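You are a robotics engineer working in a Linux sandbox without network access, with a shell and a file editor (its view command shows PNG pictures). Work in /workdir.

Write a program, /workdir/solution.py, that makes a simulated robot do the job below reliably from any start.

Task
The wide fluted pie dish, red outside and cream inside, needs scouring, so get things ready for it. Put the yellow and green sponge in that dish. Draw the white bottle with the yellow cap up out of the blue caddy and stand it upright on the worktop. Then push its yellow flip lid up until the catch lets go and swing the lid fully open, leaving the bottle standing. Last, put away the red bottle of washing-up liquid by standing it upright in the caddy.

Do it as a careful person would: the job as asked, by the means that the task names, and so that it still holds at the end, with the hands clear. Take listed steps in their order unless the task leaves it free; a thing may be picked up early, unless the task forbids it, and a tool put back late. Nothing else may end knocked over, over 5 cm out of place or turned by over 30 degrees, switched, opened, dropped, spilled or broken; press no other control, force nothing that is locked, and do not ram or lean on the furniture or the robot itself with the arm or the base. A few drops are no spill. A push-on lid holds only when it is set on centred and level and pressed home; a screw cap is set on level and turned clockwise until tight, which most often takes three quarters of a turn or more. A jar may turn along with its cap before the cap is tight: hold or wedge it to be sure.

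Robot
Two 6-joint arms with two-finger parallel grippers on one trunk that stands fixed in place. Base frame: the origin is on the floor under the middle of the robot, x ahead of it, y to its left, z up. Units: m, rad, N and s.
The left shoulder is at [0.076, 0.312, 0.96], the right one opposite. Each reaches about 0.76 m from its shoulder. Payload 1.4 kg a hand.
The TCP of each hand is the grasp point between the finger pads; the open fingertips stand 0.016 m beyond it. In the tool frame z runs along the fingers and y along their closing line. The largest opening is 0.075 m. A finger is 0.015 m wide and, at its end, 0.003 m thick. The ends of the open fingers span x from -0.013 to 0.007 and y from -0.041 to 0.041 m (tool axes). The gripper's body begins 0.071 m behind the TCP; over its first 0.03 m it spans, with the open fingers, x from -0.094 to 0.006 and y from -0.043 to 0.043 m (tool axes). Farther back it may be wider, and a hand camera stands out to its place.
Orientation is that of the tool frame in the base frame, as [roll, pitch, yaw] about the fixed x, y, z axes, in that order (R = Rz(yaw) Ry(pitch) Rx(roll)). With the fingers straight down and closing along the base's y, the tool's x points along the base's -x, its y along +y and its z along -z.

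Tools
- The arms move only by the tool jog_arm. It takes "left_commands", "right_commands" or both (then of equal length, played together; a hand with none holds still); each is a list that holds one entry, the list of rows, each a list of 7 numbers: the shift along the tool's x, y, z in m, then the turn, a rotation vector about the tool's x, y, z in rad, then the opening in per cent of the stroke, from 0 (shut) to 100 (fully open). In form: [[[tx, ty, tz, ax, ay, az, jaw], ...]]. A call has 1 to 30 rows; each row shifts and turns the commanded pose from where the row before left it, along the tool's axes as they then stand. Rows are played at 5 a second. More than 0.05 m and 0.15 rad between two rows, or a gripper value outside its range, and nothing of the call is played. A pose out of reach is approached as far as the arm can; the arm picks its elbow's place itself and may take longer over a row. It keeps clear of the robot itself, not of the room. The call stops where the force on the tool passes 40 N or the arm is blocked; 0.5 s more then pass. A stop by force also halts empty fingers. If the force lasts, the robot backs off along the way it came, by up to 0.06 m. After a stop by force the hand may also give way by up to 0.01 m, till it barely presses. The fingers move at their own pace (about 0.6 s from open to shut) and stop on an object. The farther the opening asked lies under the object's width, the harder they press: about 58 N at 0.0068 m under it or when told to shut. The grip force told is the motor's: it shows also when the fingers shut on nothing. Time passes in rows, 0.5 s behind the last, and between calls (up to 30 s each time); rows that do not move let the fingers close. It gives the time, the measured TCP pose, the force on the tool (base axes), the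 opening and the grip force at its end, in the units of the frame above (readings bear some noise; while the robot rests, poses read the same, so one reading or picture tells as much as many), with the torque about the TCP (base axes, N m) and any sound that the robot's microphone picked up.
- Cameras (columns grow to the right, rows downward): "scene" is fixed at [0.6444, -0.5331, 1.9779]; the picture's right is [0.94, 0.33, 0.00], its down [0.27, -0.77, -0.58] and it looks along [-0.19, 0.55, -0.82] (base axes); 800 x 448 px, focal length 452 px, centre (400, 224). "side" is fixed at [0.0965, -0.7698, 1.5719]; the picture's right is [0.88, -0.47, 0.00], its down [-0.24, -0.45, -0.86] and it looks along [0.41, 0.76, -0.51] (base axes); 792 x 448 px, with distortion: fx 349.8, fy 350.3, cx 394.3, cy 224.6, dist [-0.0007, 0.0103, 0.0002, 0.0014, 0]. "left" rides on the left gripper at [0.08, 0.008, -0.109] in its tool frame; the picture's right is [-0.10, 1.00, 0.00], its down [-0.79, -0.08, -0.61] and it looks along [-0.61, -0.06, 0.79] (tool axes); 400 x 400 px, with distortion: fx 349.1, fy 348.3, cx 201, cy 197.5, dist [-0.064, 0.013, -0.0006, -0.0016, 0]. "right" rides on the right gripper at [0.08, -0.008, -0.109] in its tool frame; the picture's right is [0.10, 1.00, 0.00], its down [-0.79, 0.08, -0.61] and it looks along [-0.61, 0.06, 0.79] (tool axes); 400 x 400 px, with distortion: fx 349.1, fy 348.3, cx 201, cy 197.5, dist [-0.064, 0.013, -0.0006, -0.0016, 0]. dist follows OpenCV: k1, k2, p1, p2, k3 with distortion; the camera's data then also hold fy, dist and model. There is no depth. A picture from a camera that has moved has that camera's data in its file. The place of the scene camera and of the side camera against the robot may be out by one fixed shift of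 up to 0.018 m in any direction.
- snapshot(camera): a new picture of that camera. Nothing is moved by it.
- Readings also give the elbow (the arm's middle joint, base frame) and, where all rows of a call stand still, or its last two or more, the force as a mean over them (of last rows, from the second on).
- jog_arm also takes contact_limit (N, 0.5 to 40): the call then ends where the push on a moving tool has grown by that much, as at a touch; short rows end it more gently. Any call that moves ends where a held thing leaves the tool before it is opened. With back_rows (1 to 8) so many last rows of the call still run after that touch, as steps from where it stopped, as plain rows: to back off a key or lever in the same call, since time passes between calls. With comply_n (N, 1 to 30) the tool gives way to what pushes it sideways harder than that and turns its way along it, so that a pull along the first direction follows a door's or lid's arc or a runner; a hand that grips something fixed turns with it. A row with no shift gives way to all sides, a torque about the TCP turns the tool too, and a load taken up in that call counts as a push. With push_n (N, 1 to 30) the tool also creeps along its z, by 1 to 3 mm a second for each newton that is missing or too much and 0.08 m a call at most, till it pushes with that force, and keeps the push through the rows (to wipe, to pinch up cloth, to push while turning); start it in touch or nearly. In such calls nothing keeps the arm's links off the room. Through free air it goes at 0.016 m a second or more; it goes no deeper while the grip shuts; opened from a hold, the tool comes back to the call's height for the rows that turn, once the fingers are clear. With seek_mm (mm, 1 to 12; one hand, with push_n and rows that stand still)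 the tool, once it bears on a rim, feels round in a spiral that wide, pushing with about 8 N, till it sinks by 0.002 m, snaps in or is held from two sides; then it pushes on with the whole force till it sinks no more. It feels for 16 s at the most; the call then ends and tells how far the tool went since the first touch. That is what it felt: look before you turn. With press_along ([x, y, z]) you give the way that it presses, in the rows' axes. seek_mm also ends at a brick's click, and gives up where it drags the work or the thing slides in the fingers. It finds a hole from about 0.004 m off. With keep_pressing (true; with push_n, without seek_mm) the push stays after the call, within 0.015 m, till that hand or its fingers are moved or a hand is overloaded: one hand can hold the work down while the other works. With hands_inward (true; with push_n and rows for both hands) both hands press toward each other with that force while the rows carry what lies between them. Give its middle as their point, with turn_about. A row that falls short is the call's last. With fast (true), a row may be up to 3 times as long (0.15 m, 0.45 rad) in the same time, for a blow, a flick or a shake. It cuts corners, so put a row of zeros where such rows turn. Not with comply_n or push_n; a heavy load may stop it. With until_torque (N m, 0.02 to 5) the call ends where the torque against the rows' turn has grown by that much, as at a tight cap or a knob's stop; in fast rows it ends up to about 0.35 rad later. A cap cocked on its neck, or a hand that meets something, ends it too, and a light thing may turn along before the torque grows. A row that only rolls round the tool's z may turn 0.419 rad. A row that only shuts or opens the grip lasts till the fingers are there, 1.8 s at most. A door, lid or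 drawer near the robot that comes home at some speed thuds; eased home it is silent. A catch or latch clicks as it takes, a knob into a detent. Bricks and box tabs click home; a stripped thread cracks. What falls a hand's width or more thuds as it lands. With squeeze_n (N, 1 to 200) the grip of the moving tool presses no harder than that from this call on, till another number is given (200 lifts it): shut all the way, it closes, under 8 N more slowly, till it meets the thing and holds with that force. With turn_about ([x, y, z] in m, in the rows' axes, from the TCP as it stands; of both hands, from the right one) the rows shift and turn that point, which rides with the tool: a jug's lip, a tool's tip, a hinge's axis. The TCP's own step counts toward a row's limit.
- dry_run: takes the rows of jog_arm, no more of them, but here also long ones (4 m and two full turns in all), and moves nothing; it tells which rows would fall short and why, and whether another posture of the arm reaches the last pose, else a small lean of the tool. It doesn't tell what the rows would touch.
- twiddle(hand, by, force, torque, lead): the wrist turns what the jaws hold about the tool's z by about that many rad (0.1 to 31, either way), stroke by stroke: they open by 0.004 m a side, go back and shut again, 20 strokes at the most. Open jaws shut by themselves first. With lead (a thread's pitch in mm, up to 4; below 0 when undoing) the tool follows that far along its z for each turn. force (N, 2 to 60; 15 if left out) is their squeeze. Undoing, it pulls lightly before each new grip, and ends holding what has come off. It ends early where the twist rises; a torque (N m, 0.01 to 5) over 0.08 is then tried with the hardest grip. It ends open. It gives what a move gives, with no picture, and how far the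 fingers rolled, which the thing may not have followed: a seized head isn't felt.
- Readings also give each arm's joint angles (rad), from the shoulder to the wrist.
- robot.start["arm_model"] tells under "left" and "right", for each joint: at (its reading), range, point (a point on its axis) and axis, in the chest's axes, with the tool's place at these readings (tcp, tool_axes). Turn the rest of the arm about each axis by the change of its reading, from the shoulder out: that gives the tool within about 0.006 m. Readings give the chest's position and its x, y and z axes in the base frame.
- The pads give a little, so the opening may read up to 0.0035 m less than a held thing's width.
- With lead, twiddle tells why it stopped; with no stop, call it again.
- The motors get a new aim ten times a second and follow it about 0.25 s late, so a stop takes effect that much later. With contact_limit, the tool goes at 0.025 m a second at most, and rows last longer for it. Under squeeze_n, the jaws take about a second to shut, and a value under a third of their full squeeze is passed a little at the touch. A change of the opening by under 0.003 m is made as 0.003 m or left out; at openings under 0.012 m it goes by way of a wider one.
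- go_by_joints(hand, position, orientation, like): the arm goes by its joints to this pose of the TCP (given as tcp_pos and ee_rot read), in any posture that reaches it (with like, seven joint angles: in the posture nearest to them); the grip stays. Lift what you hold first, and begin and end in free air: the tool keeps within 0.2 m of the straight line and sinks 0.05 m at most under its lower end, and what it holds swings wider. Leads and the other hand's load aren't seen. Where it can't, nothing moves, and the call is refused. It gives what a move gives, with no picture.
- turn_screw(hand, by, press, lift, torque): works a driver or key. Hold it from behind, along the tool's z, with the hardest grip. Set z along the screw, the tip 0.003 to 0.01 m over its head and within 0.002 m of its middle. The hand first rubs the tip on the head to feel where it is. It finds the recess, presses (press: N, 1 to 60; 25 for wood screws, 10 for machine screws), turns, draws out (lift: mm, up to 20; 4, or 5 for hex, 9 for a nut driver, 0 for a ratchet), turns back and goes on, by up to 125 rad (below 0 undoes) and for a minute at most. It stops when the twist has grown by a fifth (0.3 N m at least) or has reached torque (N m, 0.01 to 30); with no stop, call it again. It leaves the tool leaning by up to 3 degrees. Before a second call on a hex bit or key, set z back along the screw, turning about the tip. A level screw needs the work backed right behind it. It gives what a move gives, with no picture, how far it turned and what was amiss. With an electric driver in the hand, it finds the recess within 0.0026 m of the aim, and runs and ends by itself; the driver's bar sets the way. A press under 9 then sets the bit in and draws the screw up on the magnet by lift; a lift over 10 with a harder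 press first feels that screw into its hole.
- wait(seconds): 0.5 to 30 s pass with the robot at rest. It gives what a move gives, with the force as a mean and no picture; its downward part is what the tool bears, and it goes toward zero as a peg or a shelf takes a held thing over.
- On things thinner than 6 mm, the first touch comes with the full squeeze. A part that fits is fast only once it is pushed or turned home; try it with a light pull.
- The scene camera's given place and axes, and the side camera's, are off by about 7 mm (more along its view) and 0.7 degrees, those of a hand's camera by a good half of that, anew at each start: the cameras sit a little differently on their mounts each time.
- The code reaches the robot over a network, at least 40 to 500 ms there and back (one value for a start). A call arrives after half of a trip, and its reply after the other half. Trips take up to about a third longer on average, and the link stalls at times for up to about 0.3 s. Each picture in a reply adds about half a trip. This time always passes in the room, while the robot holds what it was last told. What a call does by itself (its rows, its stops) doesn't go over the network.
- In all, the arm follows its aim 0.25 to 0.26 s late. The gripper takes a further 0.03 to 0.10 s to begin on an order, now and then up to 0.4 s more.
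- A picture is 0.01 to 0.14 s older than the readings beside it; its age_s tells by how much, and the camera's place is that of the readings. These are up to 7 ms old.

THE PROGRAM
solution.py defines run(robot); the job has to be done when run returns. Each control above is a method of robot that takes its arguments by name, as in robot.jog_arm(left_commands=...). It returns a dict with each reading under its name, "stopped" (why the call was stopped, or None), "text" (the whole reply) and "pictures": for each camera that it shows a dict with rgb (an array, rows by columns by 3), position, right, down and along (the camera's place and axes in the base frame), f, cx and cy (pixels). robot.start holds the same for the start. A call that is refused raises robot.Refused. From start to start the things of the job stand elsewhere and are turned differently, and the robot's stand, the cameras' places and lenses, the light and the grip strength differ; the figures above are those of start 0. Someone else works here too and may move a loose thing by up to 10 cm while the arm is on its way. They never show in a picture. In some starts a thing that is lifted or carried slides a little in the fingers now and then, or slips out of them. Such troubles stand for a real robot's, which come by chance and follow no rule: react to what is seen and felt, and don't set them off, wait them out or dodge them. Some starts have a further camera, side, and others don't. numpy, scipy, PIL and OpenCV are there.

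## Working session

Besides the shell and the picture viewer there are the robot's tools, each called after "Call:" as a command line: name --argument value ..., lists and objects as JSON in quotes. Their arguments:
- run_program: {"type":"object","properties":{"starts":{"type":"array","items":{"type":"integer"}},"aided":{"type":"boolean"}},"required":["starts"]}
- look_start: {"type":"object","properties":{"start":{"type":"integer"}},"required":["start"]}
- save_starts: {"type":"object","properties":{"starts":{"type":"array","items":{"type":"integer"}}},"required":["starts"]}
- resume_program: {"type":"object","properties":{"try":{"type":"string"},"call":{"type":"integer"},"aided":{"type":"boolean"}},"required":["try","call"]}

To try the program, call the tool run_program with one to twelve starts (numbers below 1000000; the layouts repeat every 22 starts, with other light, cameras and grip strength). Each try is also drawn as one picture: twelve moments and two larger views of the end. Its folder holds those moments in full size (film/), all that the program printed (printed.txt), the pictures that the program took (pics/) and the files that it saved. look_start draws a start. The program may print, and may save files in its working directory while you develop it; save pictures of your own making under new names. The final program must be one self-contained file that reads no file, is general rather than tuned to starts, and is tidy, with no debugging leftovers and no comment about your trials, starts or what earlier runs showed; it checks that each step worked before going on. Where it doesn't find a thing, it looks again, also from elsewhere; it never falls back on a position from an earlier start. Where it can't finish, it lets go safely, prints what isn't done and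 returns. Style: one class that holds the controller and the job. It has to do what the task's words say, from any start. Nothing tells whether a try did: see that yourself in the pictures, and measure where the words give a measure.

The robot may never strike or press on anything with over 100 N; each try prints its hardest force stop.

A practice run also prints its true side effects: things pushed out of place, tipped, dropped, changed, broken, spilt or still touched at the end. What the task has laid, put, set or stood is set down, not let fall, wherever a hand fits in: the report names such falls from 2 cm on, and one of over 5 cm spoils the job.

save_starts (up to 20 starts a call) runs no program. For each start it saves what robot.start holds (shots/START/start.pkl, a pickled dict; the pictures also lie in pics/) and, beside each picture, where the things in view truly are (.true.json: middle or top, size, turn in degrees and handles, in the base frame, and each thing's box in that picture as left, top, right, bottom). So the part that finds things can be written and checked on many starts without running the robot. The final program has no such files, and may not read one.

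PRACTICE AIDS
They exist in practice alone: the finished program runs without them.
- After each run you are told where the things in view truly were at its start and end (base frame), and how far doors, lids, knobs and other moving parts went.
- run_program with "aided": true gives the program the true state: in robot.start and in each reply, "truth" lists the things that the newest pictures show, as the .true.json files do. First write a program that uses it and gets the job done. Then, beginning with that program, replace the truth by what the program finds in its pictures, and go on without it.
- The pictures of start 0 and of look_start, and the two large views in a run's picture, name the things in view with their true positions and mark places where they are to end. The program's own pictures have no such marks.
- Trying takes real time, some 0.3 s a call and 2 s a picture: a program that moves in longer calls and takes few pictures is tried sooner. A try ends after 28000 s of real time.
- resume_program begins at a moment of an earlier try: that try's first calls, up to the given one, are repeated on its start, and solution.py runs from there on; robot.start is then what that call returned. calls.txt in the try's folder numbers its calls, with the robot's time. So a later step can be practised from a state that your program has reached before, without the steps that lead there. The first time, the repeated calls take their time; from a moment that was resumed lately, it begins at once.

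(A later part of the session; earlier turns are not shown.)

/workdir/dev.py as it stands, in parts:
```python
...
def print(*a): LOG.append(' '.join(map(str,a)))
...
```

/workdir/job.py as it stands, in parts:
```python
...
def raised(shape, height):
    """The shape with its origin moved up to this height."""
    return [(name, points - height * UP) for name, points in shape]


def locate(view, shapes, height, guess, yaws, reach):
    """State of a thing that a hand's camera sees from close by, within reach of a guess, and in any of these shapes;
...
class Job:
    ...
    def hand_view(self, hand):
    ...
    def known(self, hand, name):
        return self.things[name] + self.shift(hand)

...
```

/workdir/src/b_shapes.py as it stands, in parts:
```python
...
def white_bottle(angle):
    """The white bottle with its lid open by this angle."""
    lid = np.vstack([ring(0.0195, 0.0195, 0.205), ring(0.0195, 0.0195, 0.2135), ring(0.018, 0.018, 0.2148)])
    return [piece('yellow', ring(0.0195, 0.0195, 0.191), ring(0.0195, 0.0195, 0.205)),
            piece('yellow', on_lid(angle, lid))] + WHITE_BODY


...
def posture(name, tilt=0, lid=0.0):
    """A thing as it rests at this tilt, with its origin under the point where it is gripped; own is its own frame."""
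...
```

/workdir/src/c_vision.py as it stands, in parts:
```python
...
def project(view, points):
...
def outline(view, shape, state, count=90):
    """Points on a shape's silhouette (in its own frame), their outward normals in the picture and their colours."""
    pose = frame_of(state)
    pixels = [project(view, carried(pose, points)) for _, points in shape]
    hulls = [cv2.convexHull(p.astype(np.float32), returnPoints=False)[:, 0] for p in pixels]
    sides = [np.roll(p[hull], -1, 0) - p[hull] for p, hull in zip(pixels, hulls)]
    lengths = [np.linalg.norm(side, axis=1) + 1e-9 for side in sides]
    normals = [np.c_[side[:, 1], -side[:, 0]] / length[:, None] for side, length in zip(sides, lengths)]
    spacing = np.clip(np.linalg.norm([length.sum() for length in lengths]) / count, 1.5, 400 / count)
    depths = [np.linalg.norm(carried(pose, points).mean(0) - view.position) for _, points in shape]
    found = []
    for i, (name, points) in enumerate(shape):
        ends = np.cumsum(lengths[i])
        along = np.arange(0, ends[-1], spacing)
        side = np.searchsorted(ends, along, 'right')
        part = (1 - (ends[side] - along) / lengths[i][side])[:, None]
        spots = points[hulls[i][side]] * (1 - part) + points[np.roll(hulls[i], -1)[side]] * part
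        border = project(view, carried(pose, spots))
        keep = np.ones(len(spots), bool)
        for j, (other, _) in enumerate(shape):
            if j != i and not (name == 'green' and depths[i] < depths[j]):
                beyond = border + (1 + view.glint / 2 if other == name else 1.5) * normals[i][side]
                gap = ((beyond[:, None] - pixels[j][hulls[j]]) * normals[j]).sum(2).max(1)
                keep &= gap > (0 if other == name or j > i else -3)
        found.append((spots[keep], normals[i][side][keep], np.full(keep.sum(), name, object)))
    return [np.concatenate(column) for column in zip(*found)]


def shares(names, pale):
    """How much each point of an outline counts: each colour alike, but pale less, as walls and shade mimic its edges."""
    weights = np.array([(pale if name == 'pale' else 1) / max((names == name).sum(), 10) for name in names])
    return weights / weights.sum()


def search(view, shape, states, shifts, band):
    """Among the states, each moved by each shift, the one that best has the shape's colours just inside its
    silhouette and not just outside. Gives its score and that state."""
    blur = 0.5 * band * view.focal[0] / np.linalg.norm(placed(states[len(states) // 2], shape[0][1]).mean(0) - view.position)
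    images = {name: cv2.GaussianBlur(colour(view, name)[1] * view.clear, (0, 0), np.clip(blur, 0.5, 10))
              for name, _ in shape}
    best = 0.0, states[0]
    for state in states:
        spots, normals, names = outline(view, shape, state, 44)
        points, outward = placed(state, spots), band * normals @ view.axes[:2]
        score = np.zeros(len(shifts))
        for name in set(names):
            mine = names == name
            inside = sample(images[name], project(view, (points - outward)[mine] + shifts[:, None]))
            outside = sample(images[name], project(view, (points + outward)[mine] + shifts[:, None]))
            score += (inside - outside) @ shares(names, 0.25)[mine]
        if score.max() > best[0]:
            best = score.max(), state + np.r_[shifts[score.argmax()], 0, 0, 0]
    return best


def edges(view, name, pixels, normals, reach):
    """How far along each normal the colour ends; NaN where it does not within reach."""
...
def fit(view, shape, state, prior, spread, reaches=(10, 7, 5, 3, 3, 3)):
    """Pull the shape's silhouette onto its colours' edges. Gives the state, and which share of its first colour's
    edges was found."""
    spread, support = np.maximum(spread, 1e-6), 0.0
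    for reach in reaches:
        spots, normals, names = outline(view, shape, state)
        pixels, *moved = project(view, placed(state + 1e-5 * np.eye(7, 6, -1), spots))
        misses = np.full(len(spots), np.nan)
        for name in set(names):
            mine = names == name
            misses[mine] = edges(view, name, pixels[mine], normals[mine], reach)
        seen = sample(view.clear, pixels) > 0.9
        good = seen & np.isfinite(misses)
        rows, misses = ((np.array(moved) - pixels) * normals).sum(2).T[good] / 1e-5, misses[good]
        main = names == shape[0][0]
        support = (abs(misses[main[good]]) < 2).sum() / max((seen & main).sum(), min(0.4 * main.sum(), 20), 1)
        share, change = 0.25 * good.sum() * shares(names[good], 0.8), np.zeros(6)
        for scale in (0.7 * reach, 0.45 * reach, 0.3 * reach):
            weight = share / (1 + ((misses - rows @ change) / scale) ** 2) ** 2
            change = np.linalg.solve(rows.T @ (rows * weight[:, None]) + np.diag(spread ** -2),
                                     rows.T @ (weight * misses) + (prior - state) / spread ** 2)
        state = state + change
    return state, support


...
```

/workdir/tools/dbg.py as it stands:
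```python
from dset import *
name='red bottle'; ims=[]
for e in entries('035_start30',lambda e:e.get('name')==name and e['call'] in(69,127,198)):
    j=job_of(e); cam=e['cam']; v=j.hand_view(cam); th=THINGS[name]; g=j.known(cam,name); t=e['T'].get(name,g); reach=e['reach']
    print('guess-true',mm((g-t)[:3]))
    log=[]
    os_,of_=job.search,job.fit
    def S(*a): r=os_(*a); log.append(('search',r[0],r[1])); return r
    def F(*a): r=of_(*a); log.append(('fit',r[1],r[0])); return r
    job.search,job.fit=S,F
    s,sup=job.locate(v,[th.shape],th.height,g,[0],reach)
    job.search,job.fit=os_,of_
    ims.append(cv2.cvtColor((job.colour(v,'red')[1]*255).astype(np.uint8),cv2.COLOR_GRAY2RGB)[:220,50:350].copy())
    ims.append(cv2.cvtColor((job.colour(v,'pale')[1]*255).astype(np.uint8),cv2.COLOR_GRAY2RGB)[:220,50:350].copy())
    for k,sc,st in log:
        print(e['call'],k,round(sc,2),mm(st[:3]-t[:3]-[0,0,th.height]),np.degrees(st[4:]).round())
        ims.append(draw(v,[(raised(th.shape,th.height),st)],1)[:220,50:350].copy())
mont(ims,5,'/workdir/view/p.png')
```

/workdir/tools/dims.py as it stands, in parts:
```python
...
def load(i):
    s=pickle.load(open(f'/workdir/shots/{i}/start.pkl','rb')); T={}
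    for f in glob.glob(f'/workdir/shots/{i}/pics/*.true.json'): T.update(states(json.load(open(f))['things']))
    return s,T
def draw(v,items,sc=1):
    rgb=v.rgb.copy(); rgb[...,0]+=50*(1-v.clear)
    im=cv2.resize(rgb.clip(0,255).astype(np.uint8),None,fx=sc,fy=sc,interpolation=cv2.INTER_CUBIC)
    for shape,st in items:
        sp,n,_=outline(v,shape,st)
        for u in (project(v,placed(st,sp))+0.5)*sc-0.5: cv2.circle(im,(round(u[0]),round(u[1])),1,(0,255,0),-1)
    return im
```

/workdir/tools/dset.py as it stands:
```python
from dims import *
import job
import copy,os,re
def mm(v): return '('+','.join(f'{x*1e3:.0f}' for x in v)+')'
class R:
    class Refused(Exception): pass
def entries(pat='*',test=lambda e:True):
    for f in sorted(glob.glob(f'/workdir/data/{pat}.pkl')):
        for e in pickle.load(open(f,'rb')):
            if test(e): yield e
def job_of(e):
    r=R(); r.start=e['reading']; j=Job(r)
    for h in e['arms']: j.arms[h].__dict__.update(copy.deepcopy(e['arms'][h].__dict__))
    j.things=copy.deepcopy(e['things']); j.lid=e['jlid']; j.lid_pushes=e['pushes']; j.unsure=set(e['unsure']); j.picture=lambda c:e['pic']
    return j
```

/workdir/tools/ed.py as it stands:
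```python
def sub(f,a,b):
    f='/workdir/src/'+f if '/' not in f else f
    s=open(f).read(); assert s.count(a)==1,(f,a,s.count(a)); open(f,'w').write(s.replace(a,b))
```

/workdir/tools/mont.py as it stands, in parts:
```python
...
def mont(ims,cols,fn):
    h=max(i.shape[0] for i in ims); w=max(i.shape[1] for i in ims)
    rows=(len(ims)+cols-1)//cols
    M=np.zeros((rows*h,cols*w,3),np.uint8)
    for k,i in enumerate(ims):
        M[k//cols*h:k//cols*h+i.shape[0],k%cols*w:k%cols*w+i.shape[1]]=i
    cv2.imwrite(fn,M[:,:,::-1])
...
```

View /workdir/view/p.png

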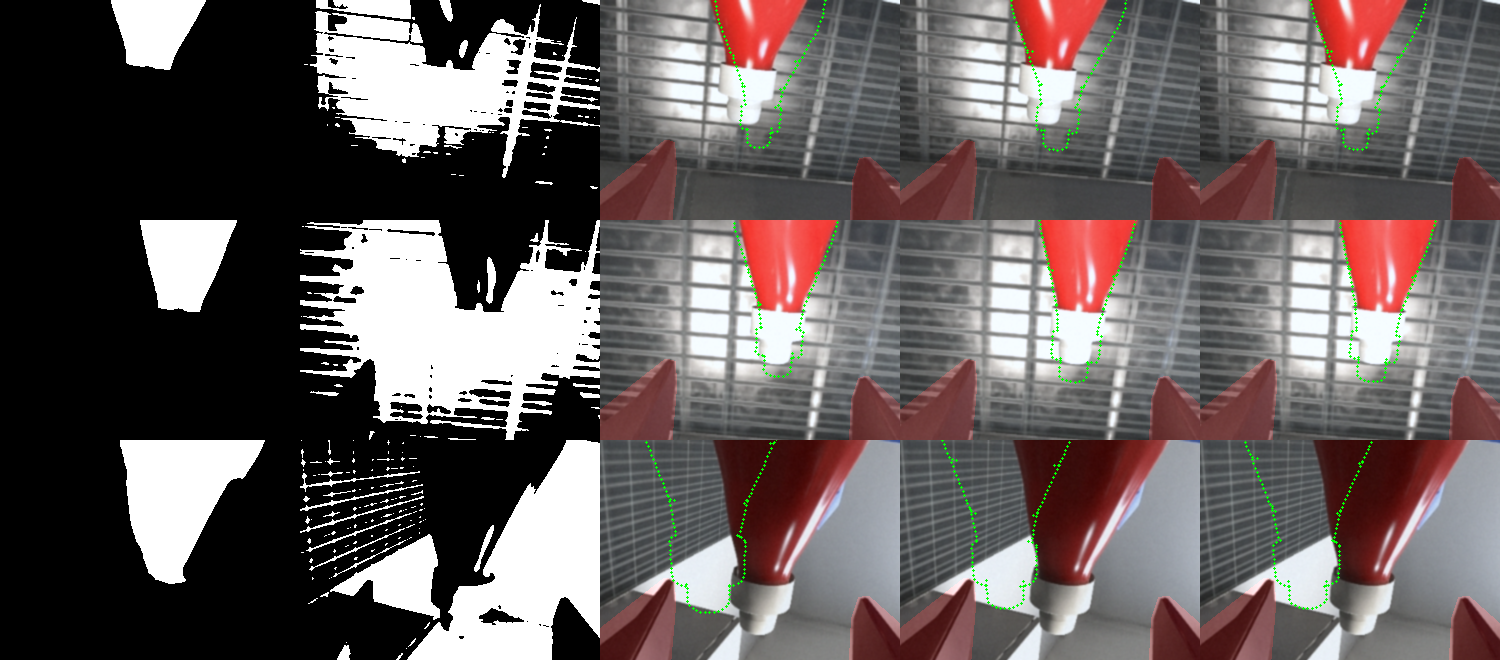

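```bash
cd /workdir && cp -r src src_v35 && cat tools/ed.py && cd tools && export OMP_NUM_THREADS=1 && cat > rs.py <<'EOF'
"""rs.py s|w|r TAG [pat]: redo all hand sightings of a thing, store the results under TAG"""
from dset import *
name=dict(s='sponge',w='white bottle',r='red bottle')[sys.argv[1][0]]; out={}
for e in entries(sys.argv[3] if len(sys.argv)>3 else '*',lambda e:e.get('name')==name):
    j=job_of(e); cam=e['cam']
    if e.get('tilts',{}).get(name): continue
    v=j.hand_view(cam); th=job.posture(name,0,j.lid); g=j.known(cam,name); t=e['T'].get(name,g); reach=e['reach']
    shapes=[job.white_bottle(a) for a in job.LID_ANGLES] if name[0]=='w' and j.lid_pushes else [th.shape]
    s,sup=job.locate(v,shapes,th.height,g,th.yaws if name=='sponge' and reach>0.03 else [0],reach)
    out[e['run'],e['call']]=dict(s=s,sup=sup,t=t,g=g,reach=reach,cam=cam)
pickle.dump(out,open(f'/tmp/rs_{sys.argv[1][0]}_{sys.argv[2]}.pkl','wb')); print(len(out))
EOF
time python3 rs.py r old
```

```text
def sub(f,a,b):
    f='/workdir/src/'+f if '/' not in f else f
    s=open(f).read(); assert s.count(a)==1,(f,a,s.count(a)); open(f,'w').write(s.replace(a,b))
194
real	2m37.732s
user	2m25.534s
sys	0m8.878s
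```

```bash
cd /workdir && python3 - <<'EOF'
import sys; sys.path.insert(0,'tools')
from ed import sub
sub('c_vision.py',"""            if j != i and not (name == 'green' and depths[i] < depths[j]):""",
"""            if j != i and not (name in ('green', 'red') and other != name and depths[i] < depths[j]):""")
sub('c_vision.py','''def shares(names, pale):
    """How much each point of an outline counts: each colour alike, but pale less, as walls and shade mimic its edges."""
    weights = np.array([(pale if name == 'pale' else 1) / max((names == name).sum(), 10) for name in names])
    return weights / weights.sum()
''','''def shares(names, seen, pale):
    """How much each point of an outline counts: what is seen of each colour alike, but pale less, as walls and shade
    mimic its edges."""
    weights = np.array([(pale if name == 'pale' else 1) / max((names[seen] == name).sum(), 10) for name in names])
    return weights / weights.sum()
''')
sub('c_vision.py',"""        score = np.zeros(len(shifts))
""","""        weights = shares(names, (abs(project(view, points) - view.centre) < view.centre).all(1), 0.25)
        score = np.zeros(len(shifts))
""")
sub('c_vision.py',"(inside - outside) @ shares(names, 0.25)[mine]","(inside - outside) @ weights[mine]")
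sub('c_vision.py',"""        share, change = 0.25 * good.sum() * shares(names[good], 0.8), np.zeros(6)""","""        share, change = shares(names, good, 0.8)[good], np.zeros(6)
        share *= 0.25 * good.sum() / max(share.sum(), 1e-9)""")
EOF
python3 tools/build.py; cd tools; export OMP_NUM_THREADS=1; cat > rc.py <<'EOF'
"""rc.py s|w|r A B: compare stored sightings"""
import sys,pickle,numpy as np
np.set_printoptions(precision=1,suppress=True,linewidth=200)
A,B=[pickle.load(open(f'/tmp/rs_{sys.argv[1][0]}_{t}.pkl','rb')) for t in sys.argv[2:4]]
for T,D in zip(sys.argv[2:4],(A,B)):
    sup=np.array([d['sup'] for d in D.values()]); ks=sorted(D)
    pairs=[(D[a]['s']-D[b]['s'])[:3]*1e3 for a,b in zip(ks,ks[1:]) if a[0]==b[0] and b[1]-a[1]==2 and D[a]['cam']==D[b]['cam']]
    pairs=np.array(pairs); n=np.linalg.norm(pairs,axis=1)
    print(T,'sup pct',np.percentile(sup,[0,5,25,50]).round(2).tolist(),'pair diff',len(n),np.percentile(n,[50,75,90,100]),'rms',np.sqrt((pairs**2).mean(0)))
for k in A:
    a,b=A[k],B[k]; d=(b['s']-a['s'])[:3]*1e3
    if np.linalg.norm(d)>4 or b['sup']<0.5: print(k,a['cam'][0],a['reach'],'old',(a['s']-a['t'])[:3]*1e3,f"{a['sup']:.2f}",'new',(b['s']-b['t'])[:3]*1e3,f"{b['sup']:.2f}",'guess',(a['g']-a['t'])[:3]*1e3)
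EOF
(python3 rs.py r new &  python3 dbg.py; wait); python3 rc.py r old new
```

```text
guess-true (18,11,2)
69 search 0.09 (78,10,7) [0. 0.]
69 fit 0.71 (34,4,1) [2. 0.]
69 fit 0.73 (34,4,1) [ 2. -0.]
guess-true (11,-6,-3)
127 search 0.12 (11,3,-5) [0. 0.]
127 fit 0.75 (4,0,-5) [ 2. -1.]
127 fit 0.76 (4,0,-5) [ 2. -1.]
guess-true (-2,-0,-1)
198 search 0.12 (4,24,3) [0. 0.]
198 fit 0.46 (3,22,4) [-3. -3.]
198 fit 0.46 (3,19,3) [-3. -3.]
194
old sup pct [0.0, 0.5, 0.71, 0.8] pair diff 72 [ 4.3  6.8 10.8 30.3] rms [5.3 3.5 3.9]
new sup pct [0.09, 0.56, 0.71, 0.78] pair diff 72 [ 5.2 19.7 39.2 75.9] rms [17.1  9.1  9.4]
('017_start0', 92) r 0.04 old [ 5.6  2.  -3.1] 0.82 new [ 2.9 -0.7 -5. ] 0.85 guess [9.3 0.5 1.1]
('017_start0', 99) r 0.04 old [10.6  6.2 -0.2] 0.76 new [ 3.5 -0.3 -4.9] 0.79 guess [9.3 0.5 1.1]
('018_start1', 178) l 0.04 old [ 0.4 -2.8 12.3] 0.93 new [-3.4 -0.4 10.6] 0.93 guess [ 2.2 -1.8 19.6]
('018_start2', 7) r 0.04 old [-20.2 -42.2 -25.1] 0.07 new [-15.1 -17.5  50.2] 0.09 guess [  0.1 -63.9   0. ]
('018_start2', 11) r 0.04 old [11.2  1.9 -6.5] 0.90 new [  6.    0.5 -12.5] 0.81 guess [-1.5 -1.  -4.2]
('018_start2', 106) r 0.04 old [ 7.4  1.7 -4.3] 0.92 new [ 2.9  0.3 -7.9] 0.86 guess [ 8.8 -2.9 -6.2]
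('018_start2', 108) r 0.04 old [ 6.2  1.9 -5.3] 0.78 new [19.2  5.4  1.8] 0.68 guess [ 9.   2.4 -4.9]
('021_start14', 13) r 0.06 old [11.3 -2.2 -8.7] 0.94 new [  4.8  -1.2 -12. ] 0.92 guess [ 0.  -3.5 -7.6]
('021_start14', 27) r 0.06 old [ 9.3 -3.6 -5.4] 0.96 new [ 3.1 -1.9 -8.1] 0.87 guess [ 7.6 -2.3 -6.6]
('021_start14', 144) l 0.06 old [  1.7 102.  -26.9] 0.24 new [ -1.7 107.6 -27.4] 0.20 guess [  0.6 163.6   9. ]
('021_start3', 11) l 0.06 old [ 7.2 -4.9  1.7] 0.86 new [ 4.2  0.7 -0.5] 0.87 guess [5.1 3.1 0. ]
('021_start3', 13) l 0.025 old [ 12.4 -13.2  10.8] 0.87 new [4.9 0.1 1.5] 0.71 guess [ 7.2 -4.9  1.7]
('021_start4', 79) l 0.06 old [-11.9  -4.5  22.6] 0.40 new [ 24.1 -53.5  29. ] 0.72 guess [-12.9  -1.5  17.7]
('022_start11', 81) r 0.06 old [13.2  1.2  2.3] 0.93 new [ 5.9 -0.5 -0.9] 0.91 guess [ 6.1 -1.  -1.2]
('022_start13', 104) r 0.06 old [ 2.9 -2.6 15.9] 0.89 new [ 37.5 -21.7  28.9] 0.64 guess [-1.8 -3.  16.9]
('022_start8', 31) r 0.06 old [10.9  0.3 -3.8] 0.92 new [ 3.7  0.8 -6.7] 0.93 guess [ 0.5  0.7 -5.8]
('022_start9', 81) r 0.06 old [20.8  2.5 -5.8] 0.92 new [  6.3   2.5 -11.2] 0.93 guess [ 7.7 -0.2 -8.5]
('022_start9', 83) r 0.025 old [18.3  2.2 -2.6] 0.94 new [14.   1.9 -5.2] 0.92 guess [20.8  2.5 -5.8]
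('030_start13', 94) r 0.06 old [-2.6  0.4 16.2] 0.91 new [ 27.3 -14.4  29.2] 0.65 guess [-6.  -5.1 16.5]
('032_start16', 134) r 0.06 old [ 15.3  -1.1 -12.7] 0.73 new [57.1 13.7  4. ] 0.71 guess [21.7  9.7 -9.7]
('033_start14', 13) r 0.06 old [11.   1.7 -6.2] 0.94 new [ 6.9 -0.  -7.6] 0.94 guess [ 0.2 -3.5 -7.7]
('033_start14', 126) l 0.06 old [ 0.4 -0.1  5.8] 0.81 new [  8.9 -12.9  13.6] 0.68 guess [-1.   1.6  6.6]
('033_start16', 31) l 0.06 old [ 8.5 -7.8 23.4] 0.67 new [-0.1 -0.3 13.3] 0.84 guess [ 3.1 -6.8  0. ]
('033_start16', 33) l 0.025 old [ 5.5 -2.6 24.4] 0.34 new [ 13.6 -11.5  26.7] 0.77 guess [ 8.5 -7.8 23.4]
('033_start17', 88) r 0.06 old [27.2 -5.1 -9.5] 0.94 new [  8.8  -2.  -16.1] 0.93 guess [ 15.4   0.1 -11. ]
('033_start17', 90) r 0.025 old [26.7 -5.1 -4. ] 0.91 new [20.  -4.4 -8.1] 0.83 guess [27.2 -5.1 -9.5]
('033_start19', 135) l 0.06 old [ 2.2 -2.  10.1] 0.95 new [-4.6 -2.3  7.2] 0.93 guess [-3.7 17.   5.9]
('033_start19', 137) l 0.025 old [ 5.8  2.  10.7] 0.87 new [-2.   0.9  6.3] 0.91 guess [ 2.2 -2.  10.1]
('033_start21', 88) r 0.06 old [24.1 -1.3 -6. ] 0.93 new [  8.5  -1.3 -12.3] 0.91 guess [17.6 -7.7 -9.4]
('033_start21', 90) r 0.025 old [32.  -2.2  2.4] 0.91 new [  9.4  -1.3 -10.3] 0.84 guess [24.1 -1.3 -6. ]
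('033_start21', 92) r 0.025 old [26.1 -2.  -0.7] 0.92 new [44.3 -1.6  7.8] 0.72 guess [32.  -2.2  2.4]
('033_start34', 88) l 0.06 old [ 14.8 -32.   41.9] 0.72 new [-6.6  1.4 18.9] 0.56 guess [-8.7 -2.6 11.3]
('033_start34', 98) r 0.06 old [ 7.6  7.7 17.6] 0.79 new [-5.6 -2.7  9.1] 0.89 guess [-3.3 10.8 20.3]
('033_start34', 100) r 0.025 old [ 0.8  7.9 19.5] 0.68 new [17.7 17.5 27.9] 0.24 guess [ 7.6  7.7 17.6]
('035_start22', 92) l 0.06 old [ 6.1  4.2 -6.7] 0.74 new [12.1 -0.3 -1.1] 0.66 guess [  6.5   4.  -14.8]
('035_start23', 92) l 0.06 old [-1.2 -2.8 10.9] 0.91 new [-4.7 -0.9  9.4] 0.91 guess [-4.8  2.3  2.1]
('035_start24', 118) r 0.06 old [11.  -0.9 -6.2] 0.71 new [15.7 -2.9 -3.7] 0.74 guess [ 5.3 -0.5 -6.1]
('035_start25', 12) r 0.06 old [ 3.5  1.  10.8] 0.90 new [-1.1  0.4  8.4] 0.88 guess [2.8 2.  7.6]
('035_start25', 122) l 0.025 old [15.6  2.9  3.1] 0.77 new [39.1  1.3 16.7] 0.70 guess [25.5 -0.8  4.7]
('035_start25', 124) l 0.025 old [ 8.8  0.9 -0.5] 0.71 new [ 4.9  1.2 -4.3] 0.71 guess [15.6  2.9  3.1]
('035_start25', 142) l 0.025 old [11.7 -2.   2.8] 0.83 new [ 5.  -0.6 -6.6] 0.83 guess [ 9.9 -4.4 -0.5]
('035_start26', 12) r 0.06 old [ 4.6 -2.5  5.2] 0.52 new [30.4 -0.7 29.2] 0.56 guess [ 4.4 -0.1  1.9]
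('035_start26', 14) r 0.025 old [ 6.7 -2.   7.6] 0.48 new [ 0.5 -3.3  1.6] 0.69 guess [ 4.6 -2.5  5.2]
('035_start26', 30) r 0.025 old [ 6.1 -2.7 11.1] 0.60 new [ 2.6 -2.3  5.3] 0.60 guess [ 7.7 -1.9  7.6]
('035_start27', 12) r 0.06 old [-0.5  3.2 16. ] 0.69 new [63.9  5.7 46.9] 0.53 guess [-1.4 -1.5 12.4]
('035_start27', 121) l 0.025 old [ -1.8 -15.5  26.5] 0.42 new [ 16.  -33.2  31.1] 0.45 guess [  9.5 -31.9  29.5]
('035_start27', 123) l 0.025 old [  4.7 -22.6  34.4] 0.48 new [  3.5 -14.7  27.1] 0.73 guess [ -1.8 -15.5  26.5]
('035_start27', 125) l 0.025 old [  9.5 -24.7  31.2] 0.38 new [  4.3 -14.3  21.9] 0.94 guess [  4.7 -22.6  34.4]
('035_start27', 137) l 0.06 old [ -0.8 -16.9  30.2] 0.56 new [  7.2 -25.2  28.5] 0.82 guess [11.1 -7.6 31.2]
('035_start27', 139) l 0.025 old [  0.1 -16.3  30.9] 0.67 new [  4.7 -19.9  33.9] 0.53 guess [ -0.8 -16.9  30.2]
('035_start27', 159) l 0.025 old [ 6.7 -1.8 22.6] 0.95 new [-8.2 -4.2 16.7] 0.74 guess [ 9.3 -4.5 30.9]
('035_start28', 7) r 0.08 old [-3.9  0.1 12.4] 0.73 new [-0.   1.1 18.7] 0.72 guess [  8.4 -23.2   0. ]
('035_start28', 125) r 0.06 old [-6.8 -0.1 17.6] 0.95 new [-12.3   1.6  13.4] 0.83 guess [-3.8 -1.1 16. ]
('035_start28', 127) r 0.025 old [-0.2 -4.2 21.8] 0.87 new [-11.2  -0.7  13.8] 0.76 guess [-6.8 -0.1 17.6]
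('035_start28', 129) r 0.025 old [-6.9 -1.8 16.8] 0.83 new [ 1.1 -4.2 22.2] 0.75 guess [-0.2 -4.2 21.8]
('035_start28', 131) r 0.025 old [-9.4  1.1 16.1] 0.84 new [-12.5   1.7  13.2] 0.78 guess [-6.9 -1.8 16.8]
('035_start28', 152) r 0.025 old [-6.9  2.5 27.3] 0.95 new [-10.1   0.2  22.2] 0.85 guess [ 4.1  3.6 16.1]
('035_start29', 90) r 0.06 old [11.4  2.2 -2. ] 0.88 new [15.5  3.9  0.2] 0.78 guess [10.9 -4.5 -4.2]
('035_start29', 117) r 0.025 old [16.4  2.8  0.7] 0.90 new [ 5.6  0.1 -5.5] 0.90 guess [17.4  4.7  2.5]
('035_start29', 122) r 0.06 old [ 7.2  1.3 -4.2] 0.96 new [25.2  8.2  0.6] 0.77 guess [17.1  3.5  0.7]
('035_start29', 140) r 0.06 old [25.   5.1  4.7] 0.93 new [ 5.9  0.  -5.6] 0.90 guess [ 3.7  2.7 -5.2]
('035_start29', 144) r 0.025 old [15.7  5.4  2.8] 0.85 new [43.9 13.9 23.2] 0.70 guess [28.6  9.7 13.4]
('035_start29', 175) r 0.06 old [ 8.3  1.3 -4. ] 0.91 new [62.7 16.8  9.1] 0.62 guess [23.2  5.3  3.1]
('035_start29', 177) r 0.025 old [13.2  5.7 -1. ] 0.92 new [ 5.   2.3 -4.8] 0.84 guess [ 8.3  1.3 -4. ]
('035_start29', 205) l 0.025 old [ 19.    4.5 -13.1] 0.95 new [ 13.6   6.5 -15.6] 0.93 guess [ 15.7   7.1 -15.9]
('035_start29', 222) l 0.025 old [ 18.3   0.6 -19.2] 0.98 new [ 13.6   1.  -20.4] 0.94 guess [ 18.2  -3.2 -13.1]
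('035_start30', 33) r 0.06 old [ 8.8  7.2 -1.4] 0.78 new [ 1.3  0.2 -4.4] 0.86 guess [ 6.7  3.3 -8.1]
('035_start30', 35) r 0.025 old [8.7 7.4 0.9] 0.76 new [ 4.7  3.7 -3.4] 0.74 guess [ 8.8  7.2 -1.4]
('035_start30', 50) r 0.06 old [12.6  7.1 -2.9] 0.80 new [ 6.7  3.5 -4.6] 0.86 guess [9.  6.9 0.9]
('035_start30', 52) r 0.025 old [23.1 13.9  5.2] 0.75 new [ 6.5  3.1 -3.8] 0.76 guess [12.6  7.1 -2.9]
('035_start30', 69) r 0.06 old [58.8 15.6 23.6] 0.23 new [33.8  4.   1.2] 0.73 guess [17.9 11.2  2.3]
('035_start30', 127) r 0.025 old [24.7  0.6 11.2] 0.77 new [ 4.3  0.5 -5.2] 0.76 guess [10.9 -6.  -3.5]
('035_start30', 198) r 0.025 old [ 24.9  -7.4 -14.1] 0.00 new [ 2.7 19.1  2.8] 0.46 guess [-1.6 -0.2 -1.4]
('035_start31', 93) r 0.06 old [18.8  5.8 -5. ] 0.92 new [  4.8   3.9 -11. ] 0.90 guess [ 7.8 -4.7 -7.6]
('035_start31', 95) r 0.025 old [20.6  3.5  0.2] 0.91 new [10.1  2.7 -6.6] 0.91 guess [18.8  5.8 -5. ]
('035_start32', 12) r 0.06 old [17.4 -2.5  0.1] 0.87 new [ 4.5 -0.5 -5.3] 0.85 guess [-2.5  0.8 -3.7]
('035_start32', 14) r 0.025 old [21.3 -4.3  5.9] 0.84 new [ 8.1 -1.8 -2.9] 0.79 guess [17.4 -2.5  0.1]
('035_start32', 32) r 0.025 old [23.6 -0.5  7.3] 0.88 new [ 5.7 -1.5 -1.4] 0.78 guess [25.4  2.2  5.9]
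('035_start34', 95) l 0.06 old [ 10.5 -22.4  36.4] 0.72 new [-6.5  1.3 18.9] 0.67 guess [-9.  -2.4 11.1]
('035_start34', 97) l 0.025 old [ 18.4 -26.5  40.7] 0.56 new [ 18.8 -27.2  40.7] 0.41 guess [ 10.5 -22.4  36.4]
('035_start34', 112) r 0.025 old [-2.   6.4 16.1] 0.69 new [-5.4  2.1 12. ] 0.73 guess [-4.3 -0.3 11. ]
```

View /workdir/view/p.png

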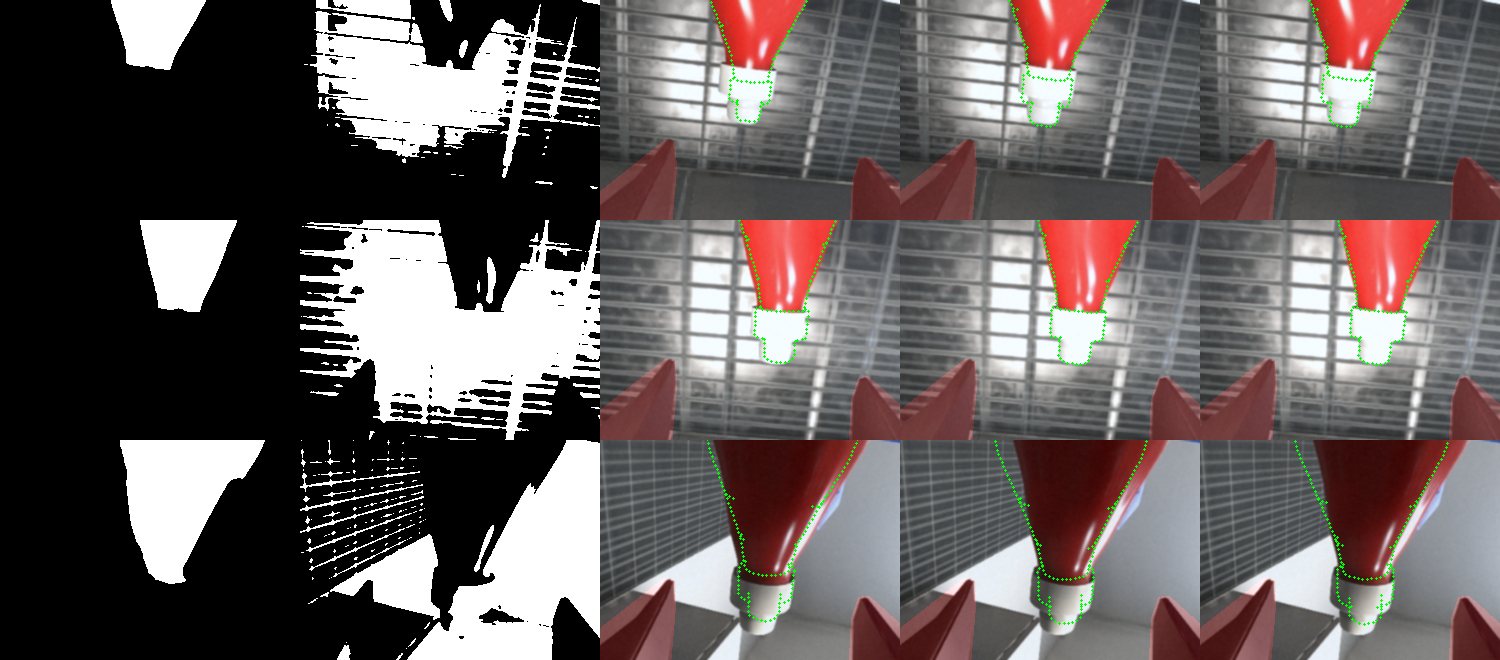

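```bash
cd /workdir && python3 - <<'EOF'
import sys; sys.path.insert(0,'tools')
from ed import sub
sub('c_vision.py','''def shares(names, seen, pale):
    """How much each point of an outline counts: what is seen of each colour alike, but pale less, as walls and shade
    mimic its edges."""
    weights = np.array([(pale if name == 'pale' else 1) / max((names[seen] == name).sum(), 10) for name in names])
    return weights / weights.sum()
''','''def shares(names, weights, pale):
    """How much each point of an outline counts: each colour alike, but pale less, as walls and shade mimic its edges."""
    weights = weights * [(pale if name == 'pale' else 1) / max(weights[names == name].sum(), 10) for name in names]
    return weights / max(weights.sum(), 1e-9)
''')
sub('c_vision.py',"""        weights = shares(names, (abs(project(view, points) - view.centre) < view.centre).all(1), 0.25)
""","""        weights = shares(names, np.exp(-(np.minimum(spots[:, 2], 0) / 0.03) ** 2), 0.25)
""")
sub('c_vision.py',"""        share, change = shares(names, good, 0.8)[good], np.zeros(6)
        share *= 0.25 * good.sum() / max(share.sum(), 1e-9)""","""        share, change = 0.25 * good.sum() * shares(names, 1.0 * good, 0.8)[good], np.zeros(6)""")
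sub('c_vision.py','''    silhouette and not just outside. Gives its score and that state."""''','''    silhouette and not just outside; what lies well below its origin counts little. Gives the score and that state."""''')
EOF
python3 tools/build.py; cd tools; export OMP_NUM_THREADS=1
(python3 rs.py r new2 &  python3 dbg.py; wait); python3 rc.py r new new2 | cut -c1-170
```

```text
guess-true (18,11,2)
69 search 0.67 (20,3,-5) [0. 0.]
69 fit 0.76 (6,2,-6) [ 3. -3.]
69 fit 0.77 (6,2,-6) [ 3. -3.]
guess-true (11,-6,-3)
127 search 0.72 (-2,3,-6) [0. 0.]
127 fit 0.73 (4,0,-5) [ 2. -1.]
127 fit 0.75 (5,0,-5) [ 2. -2.]
guess-true (-2,-0,-1)
198 search 0.62 (-5,-9,-11) [0. 0.]
198 fit 0.4 (0,1,-2) [ 2. -2.]
198 fit 0.33 (-0,0,-1) [1. 2.]
194
new sup pct [0.09, 0.56, 0.71, 0.78] pair diff 72 [ 5.2 19.7 39.2 75.9] rms [17.1  9.1  9.4]
new2 sup pct [0.08, 0.57, 0.71, 0.79] pair diff 72 [2.9 4.3 5.3 9.6] rms [2.5 2.1 1.9]
('018_start2', 7) r 0.04 old [-15.1 -17.5  50.2] 0.09 new [-46.8 -36.1 -10.4] 0.08 guess [  0.1 -63.9   0. ]
('018_start2', 108) r 0.04 old [19.2  5.4  1.8] 0.68 new [ 4.6  1.4 -7. ] 0.77 guess [ 9.   2.4 -4.9]
('021_start14', 144) l 0.06 old [ -1.7 107.6 -27.4] 0.20 new [  6.4 123.3 -40.7] 0.15 guess [  0.6 163.6   9. ]
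('021_start3', 15) l 0.025 old [ 13.5 -15.4  11.3] 0.74 new [4.8 0.6 1.6] 0.70 guess [ 12.4 -13.2  10.8]
('021_start4', 79) l 0.06 old [ 24.1 -53.5  29. ] 0.72 new [-13.6  -1.9  21.5] 0.51 guess [-12.9  -1.5  17.7]
('022_start13', 104) r 0.06 old [ 37.5 -21.7  28.9] 0.64 new [-8.8  3.8  8.6] 0.80 guess [-1.8 -3.  16.9]
('022_start13', 106) r 0.025 old [ 3.9 -7.4 18.3] 0.77 new [-7.5 -0.1  9.8] 0.80 guess [ 2.9 -2.6 15.9]
('022_start6', 105) r 0.025 old [-6.4 -1.6 18.9] 0.79 new [-9.3 -1.1 15.1] 0.77 guess [-7.2  0.4 17.4]
('022_start9', 83) r 0.025 old [14.   1.9 -5.2] 0.92 new [ 9.6  2.  -7.6] 0.94 guess [20.8  2.5 -5.8]
('029_start6', 106) r 0.025 old [-6.3 -1.7 19.1] 0.78 new [-8.7 -1.3 15.5] 0.75 guess [-6.1  0.2 17.7]
('030_start13', 94) r 0.06 old [ 27.3 -14.4  29.2] 0.65 new [-7.6  3.4  9.2] 0.71 guess [-6.  -5.1 16.5]
('030_start13', 96) r 0.025 old [-4.  -1.9 16.2] 0.72 new [-7.8  0.5  9.6] 0.79 guess [-2.6  0.4 16.2]
('032_start16', 134) r 0.06 old [57.1 13.7  4. ] 0.71 new [ 14.3  -1.5 -13.2] 0.77 guess [21.7  9.7 -9.7]
('033_start14', 126) l 0.06 old [  8.9 -12.9  13.6] 0.68 new [-0.3  1.1  5.5] 0.76 guess [-1.   1.6  6.6]
('033_start16', 31) l 0.06 old [-0.1 -0.3 13.3] 0.84 new [-2.9  1.9  9.5] 0.78 guess [ 3.1 -6.8  0. ]
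('033_start16', 33) l 0.025 old [ 13.6 -11.5  26.7] 0.77 new [-0.4 -1.4 10.7] 0.68 guess [ 8.5 -7.8 23.4]
('033_start17', 90) r 0.025 old [20.  -4.4 -8.1] 0.83 new [ 11.2  -3.1 -12.9] 0.81 guess [27.2 -5.1 -9.5]
('033_start21', 92) r 0.025 old [44.3 -1.6  7.8] 0.72 new [  9.3  -1.3 -10.2] 0.80 guess [32.  -2.2  2.4]
('033_start34', 100) r 0.025 old [17.7 17.5 27.9] 0.24 new [-4.6  1.9 12.7] 0.64 guess [ 7.6  7.7 17.6]
('035_start22', 92) l 0.06 old [12.1 -0.3 -1.1] 0.66 new [ 7.8  2.9 -5.3] 0.75 guess [  6.5   4.  -14.8]
('035_start24', 118) r 0.06 old [15.7 -2.9 -3.7] 0.74 new [11.9 -1.3 -5.5] 0.69 guess [ 5.3 -0.5 -6.1]
('035_start24', 120) r 0.025 old [13.1 -4.2 -3.6] 0.68 new [ 9.2 -2.6 -6.5] 0.62 guess [11.  -0.9 -6.2]
('035_start25', 120) l 0.06 old [25.5 -0.8  4.7] 0.66 new [ 5.6  0.5 -6.4] 0.81 guess [ 7.   3.3 -7.4]
('035_start25', 122) l 0.025 old [39.1  1.3 16.7] 0.70 new [ 6.7  3.5 -4.6] 0.66 guess [25.5 -0.8  4.7]
('035_start26', 12) r 0.06 old [30.4 -0.7 29.2] 0.56 new [ 2.8 -2.6  3.9] 0.67 guess [ 4.4 -0.1  1.9]
('035_start27', 7) r 0.08 old [-1.4 -1.5 12.4] 0.68 new [-26.7  -5.4  19.3] 0.67 guess [ 15.1 -58.1   0. ]
('035_start27', 12) r 0.06 old [63.9  5.7 46.9] 0.53 new [-4.2  3.1 14.6] 0.76 guess [-1.4 -1.5 12.4]
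('035_start27', 119) l 0.06 old [  8.2 -29.6  27.7] 0.83 new [-14.5   1.   21.7] 0.55 guess [-11.7   6.5  17.5]
('035_start27', 121) l 0.025 old [ 16.  -33.2  31.1] 0.45 new [-8.9 -2.8 19.7] 0.52 guess [  9.5 -31.9  29.5]
('035_start27', 123) l 0.025 old [  3.5 -14.7  27.1] 0.73 new [-8.9 -0.3 21.2] 0.61 guess [ -1.8 -15.5  26.5]
('035_start27', 125) l 0.025 old [  4.3 -14.3  21.9] 0.94 new [-6.7 -1.  19.9] 0.52 guess [  4.7 -22.6  34.4]
('035_start27', 137) l 0.06 old [  7.2 -25.2  28.5] 0.82 new [-13.    0.1  21.4] 0.61 guess [11.1 -7.6 31.2]
('035_start27', 139) l 0.025 old [  4.7 -19.9  33.9] 0.53 new [-10.3  -2.4  20.9] 0.57 guess [ -0.8 -16.9  30.2]
('035_start28', 7) r 0.08 old [-0.   1.1 18.7] 0.72 new [-4.1  0.1 12.4] 0.75 guess [  8.4 -23.2   0. ]
('035_start28', 129) r 0.025 old [ 1.1 -4.2 22.2] 0.75 new [-10.4  -0.8  13.7] 0.74 guess [-0.2 -4.2 21.8]
('035_start29', 90) r 0.06 old [15.5  3.9  0.2] 0.78 new [ 5.1 -0.6 -6. ] 0.86 guess [10.9 -4.5 -4.2]
('035_start29', 92) r 0.025 old [15.2  4.9  2.3] 0.76 new [ 6.2  1.7 -4.5] 0.81 guess [11.4  2.2 -2. ]
('035_start29', 122) r 0.06 old [25.2  8.2  0.6] 0.77 new [ 4.5  0.4 -5.4] 0.95 guess [17.1  3.5  0.7]
('035_start29', 142) r 0.025 old [28.3  9.6 13.1] 0.75 new [ 7.6  3.  -3.1] 0.78 guess [25.   5.1  4.7]
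('035_start29', 144) r 0.025 old [43.9 13.9 23.2] 0.70 new [ 6.2  2.9 -4.4] 0.83 guess [28.6  9.7 13.4]
('035_start29', 146) r 0.025 old [18.4  3.5  5.2] 0.79 new [ 6.8  0.8 -3.5] 0.85 guess [15.7  5.4  2.8]
('035_start29', 170) r 0.025 old [19.9  3.4  2.5] 0.77 new [ 4.8 -0.3 -5.7] 0.85 guess [20.4  3.   5.7]
('035_start29', 175) r 0.06 old [62.7 16.8  9.1] 0.62 new [ 6.   0.5 -4.8] 0.87 guess [23.2  5.3  3.1]
('035_start30', 54) r 0.025 old [18.7 11.7  2.4] 0.57 new [ 6.6  3.5 -3.8] 0.74 guess [23.1 13.9  5.2]
('035_start30', 69) r 0.06 old [33.8  4.   1.2] 0.73 new [ 5.7  1.5 -6.3] 0.77 guess [17.9 11.2  2.3]
('035_start30', 198) r 0.025 old [ 2.7 19.1  2.8] 0.46 new [-0.3  0.1 -1.4] 0.33 guess [-1.6 -0.2 -1.4]
('035_start31', 7) r 0.08 old [-1.   5.5 -9.7] 0.90 new [-50.1   5.1   8.9] 0.76 guess [-14.3  11.9   0. ]
('035_start31', 118) r 0.025 old [24.3  7.1  1.7] 0.77 new [10.9  0.1 -5.1] 0.78 guess [26.9  4.5  0.2]
('035_start34', 97) l 0.025 old [ 18.8 -27.2  40.7] 0.41 new [-0.7  1.1 17.8] 0.45 guess [ 10.5 -22.4  36.4]
('035_start34', 99) l 0.025 old [ 17.3 -29.1  42. ] 0.60 new [ 4.6 -5.2 22.9] 0.62 guess [ 18.4 -26.5  40.7]
('035_start34', 114) r 0.025 old [-2.   6.6 16.8] 0.63 new [-5.   3.2 13.3] 0.67 guess [-2.   6.4 16.1]
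```

```bash
cd /workdir/tools && export OMP_NUM_THREADS=1 && cat > rv.py <<'EOF'
"""rv.py s|w|r TAG 'test on k,d' : draw stored sightings"""
from dset import *
name=dict(s='sponge',w='white bottle',r='red bottle')[sys.argv[1][0]]; D=pickle.load(open(f'/tmp/rs_{sys.argv[1][0]}_{sys.argv[2]}.pkl','rb'))
K=[k for k,d in D.items() if eval(sys.argv[3])]; ims=[]
for run in sorted({k[0] for k in K}):
  for e in entries(run,lambda e:(e['run'],e['call']) in K):
    j=job_of(e); v=j.hand_view(e['cam']); th=job.posture(name,0,j.lid); d=D[e['run'],e['call']]
    im=draw(v,[(raised(th.shape,th.height),d['s']+np.r_[0,0,th.height,0,0,0])],1)[:230,50:350].copy()
    cv2.putText(im,f"{e['run'][:3]}/{e['run'][9:]}:{e['call']} {d['sup']:.2f}",(5,220),0,0.55,(255,0,255),2); ims.append(im)
mont(ims,6,'/workdir/view/p.png'); print(len(ims))
EOF
python3 rv.py r new2 "(k[1]==7 and k[0] in('035_start27','035_start31','035_start28')) or d['sup']<0.6"
```

```text
18
```

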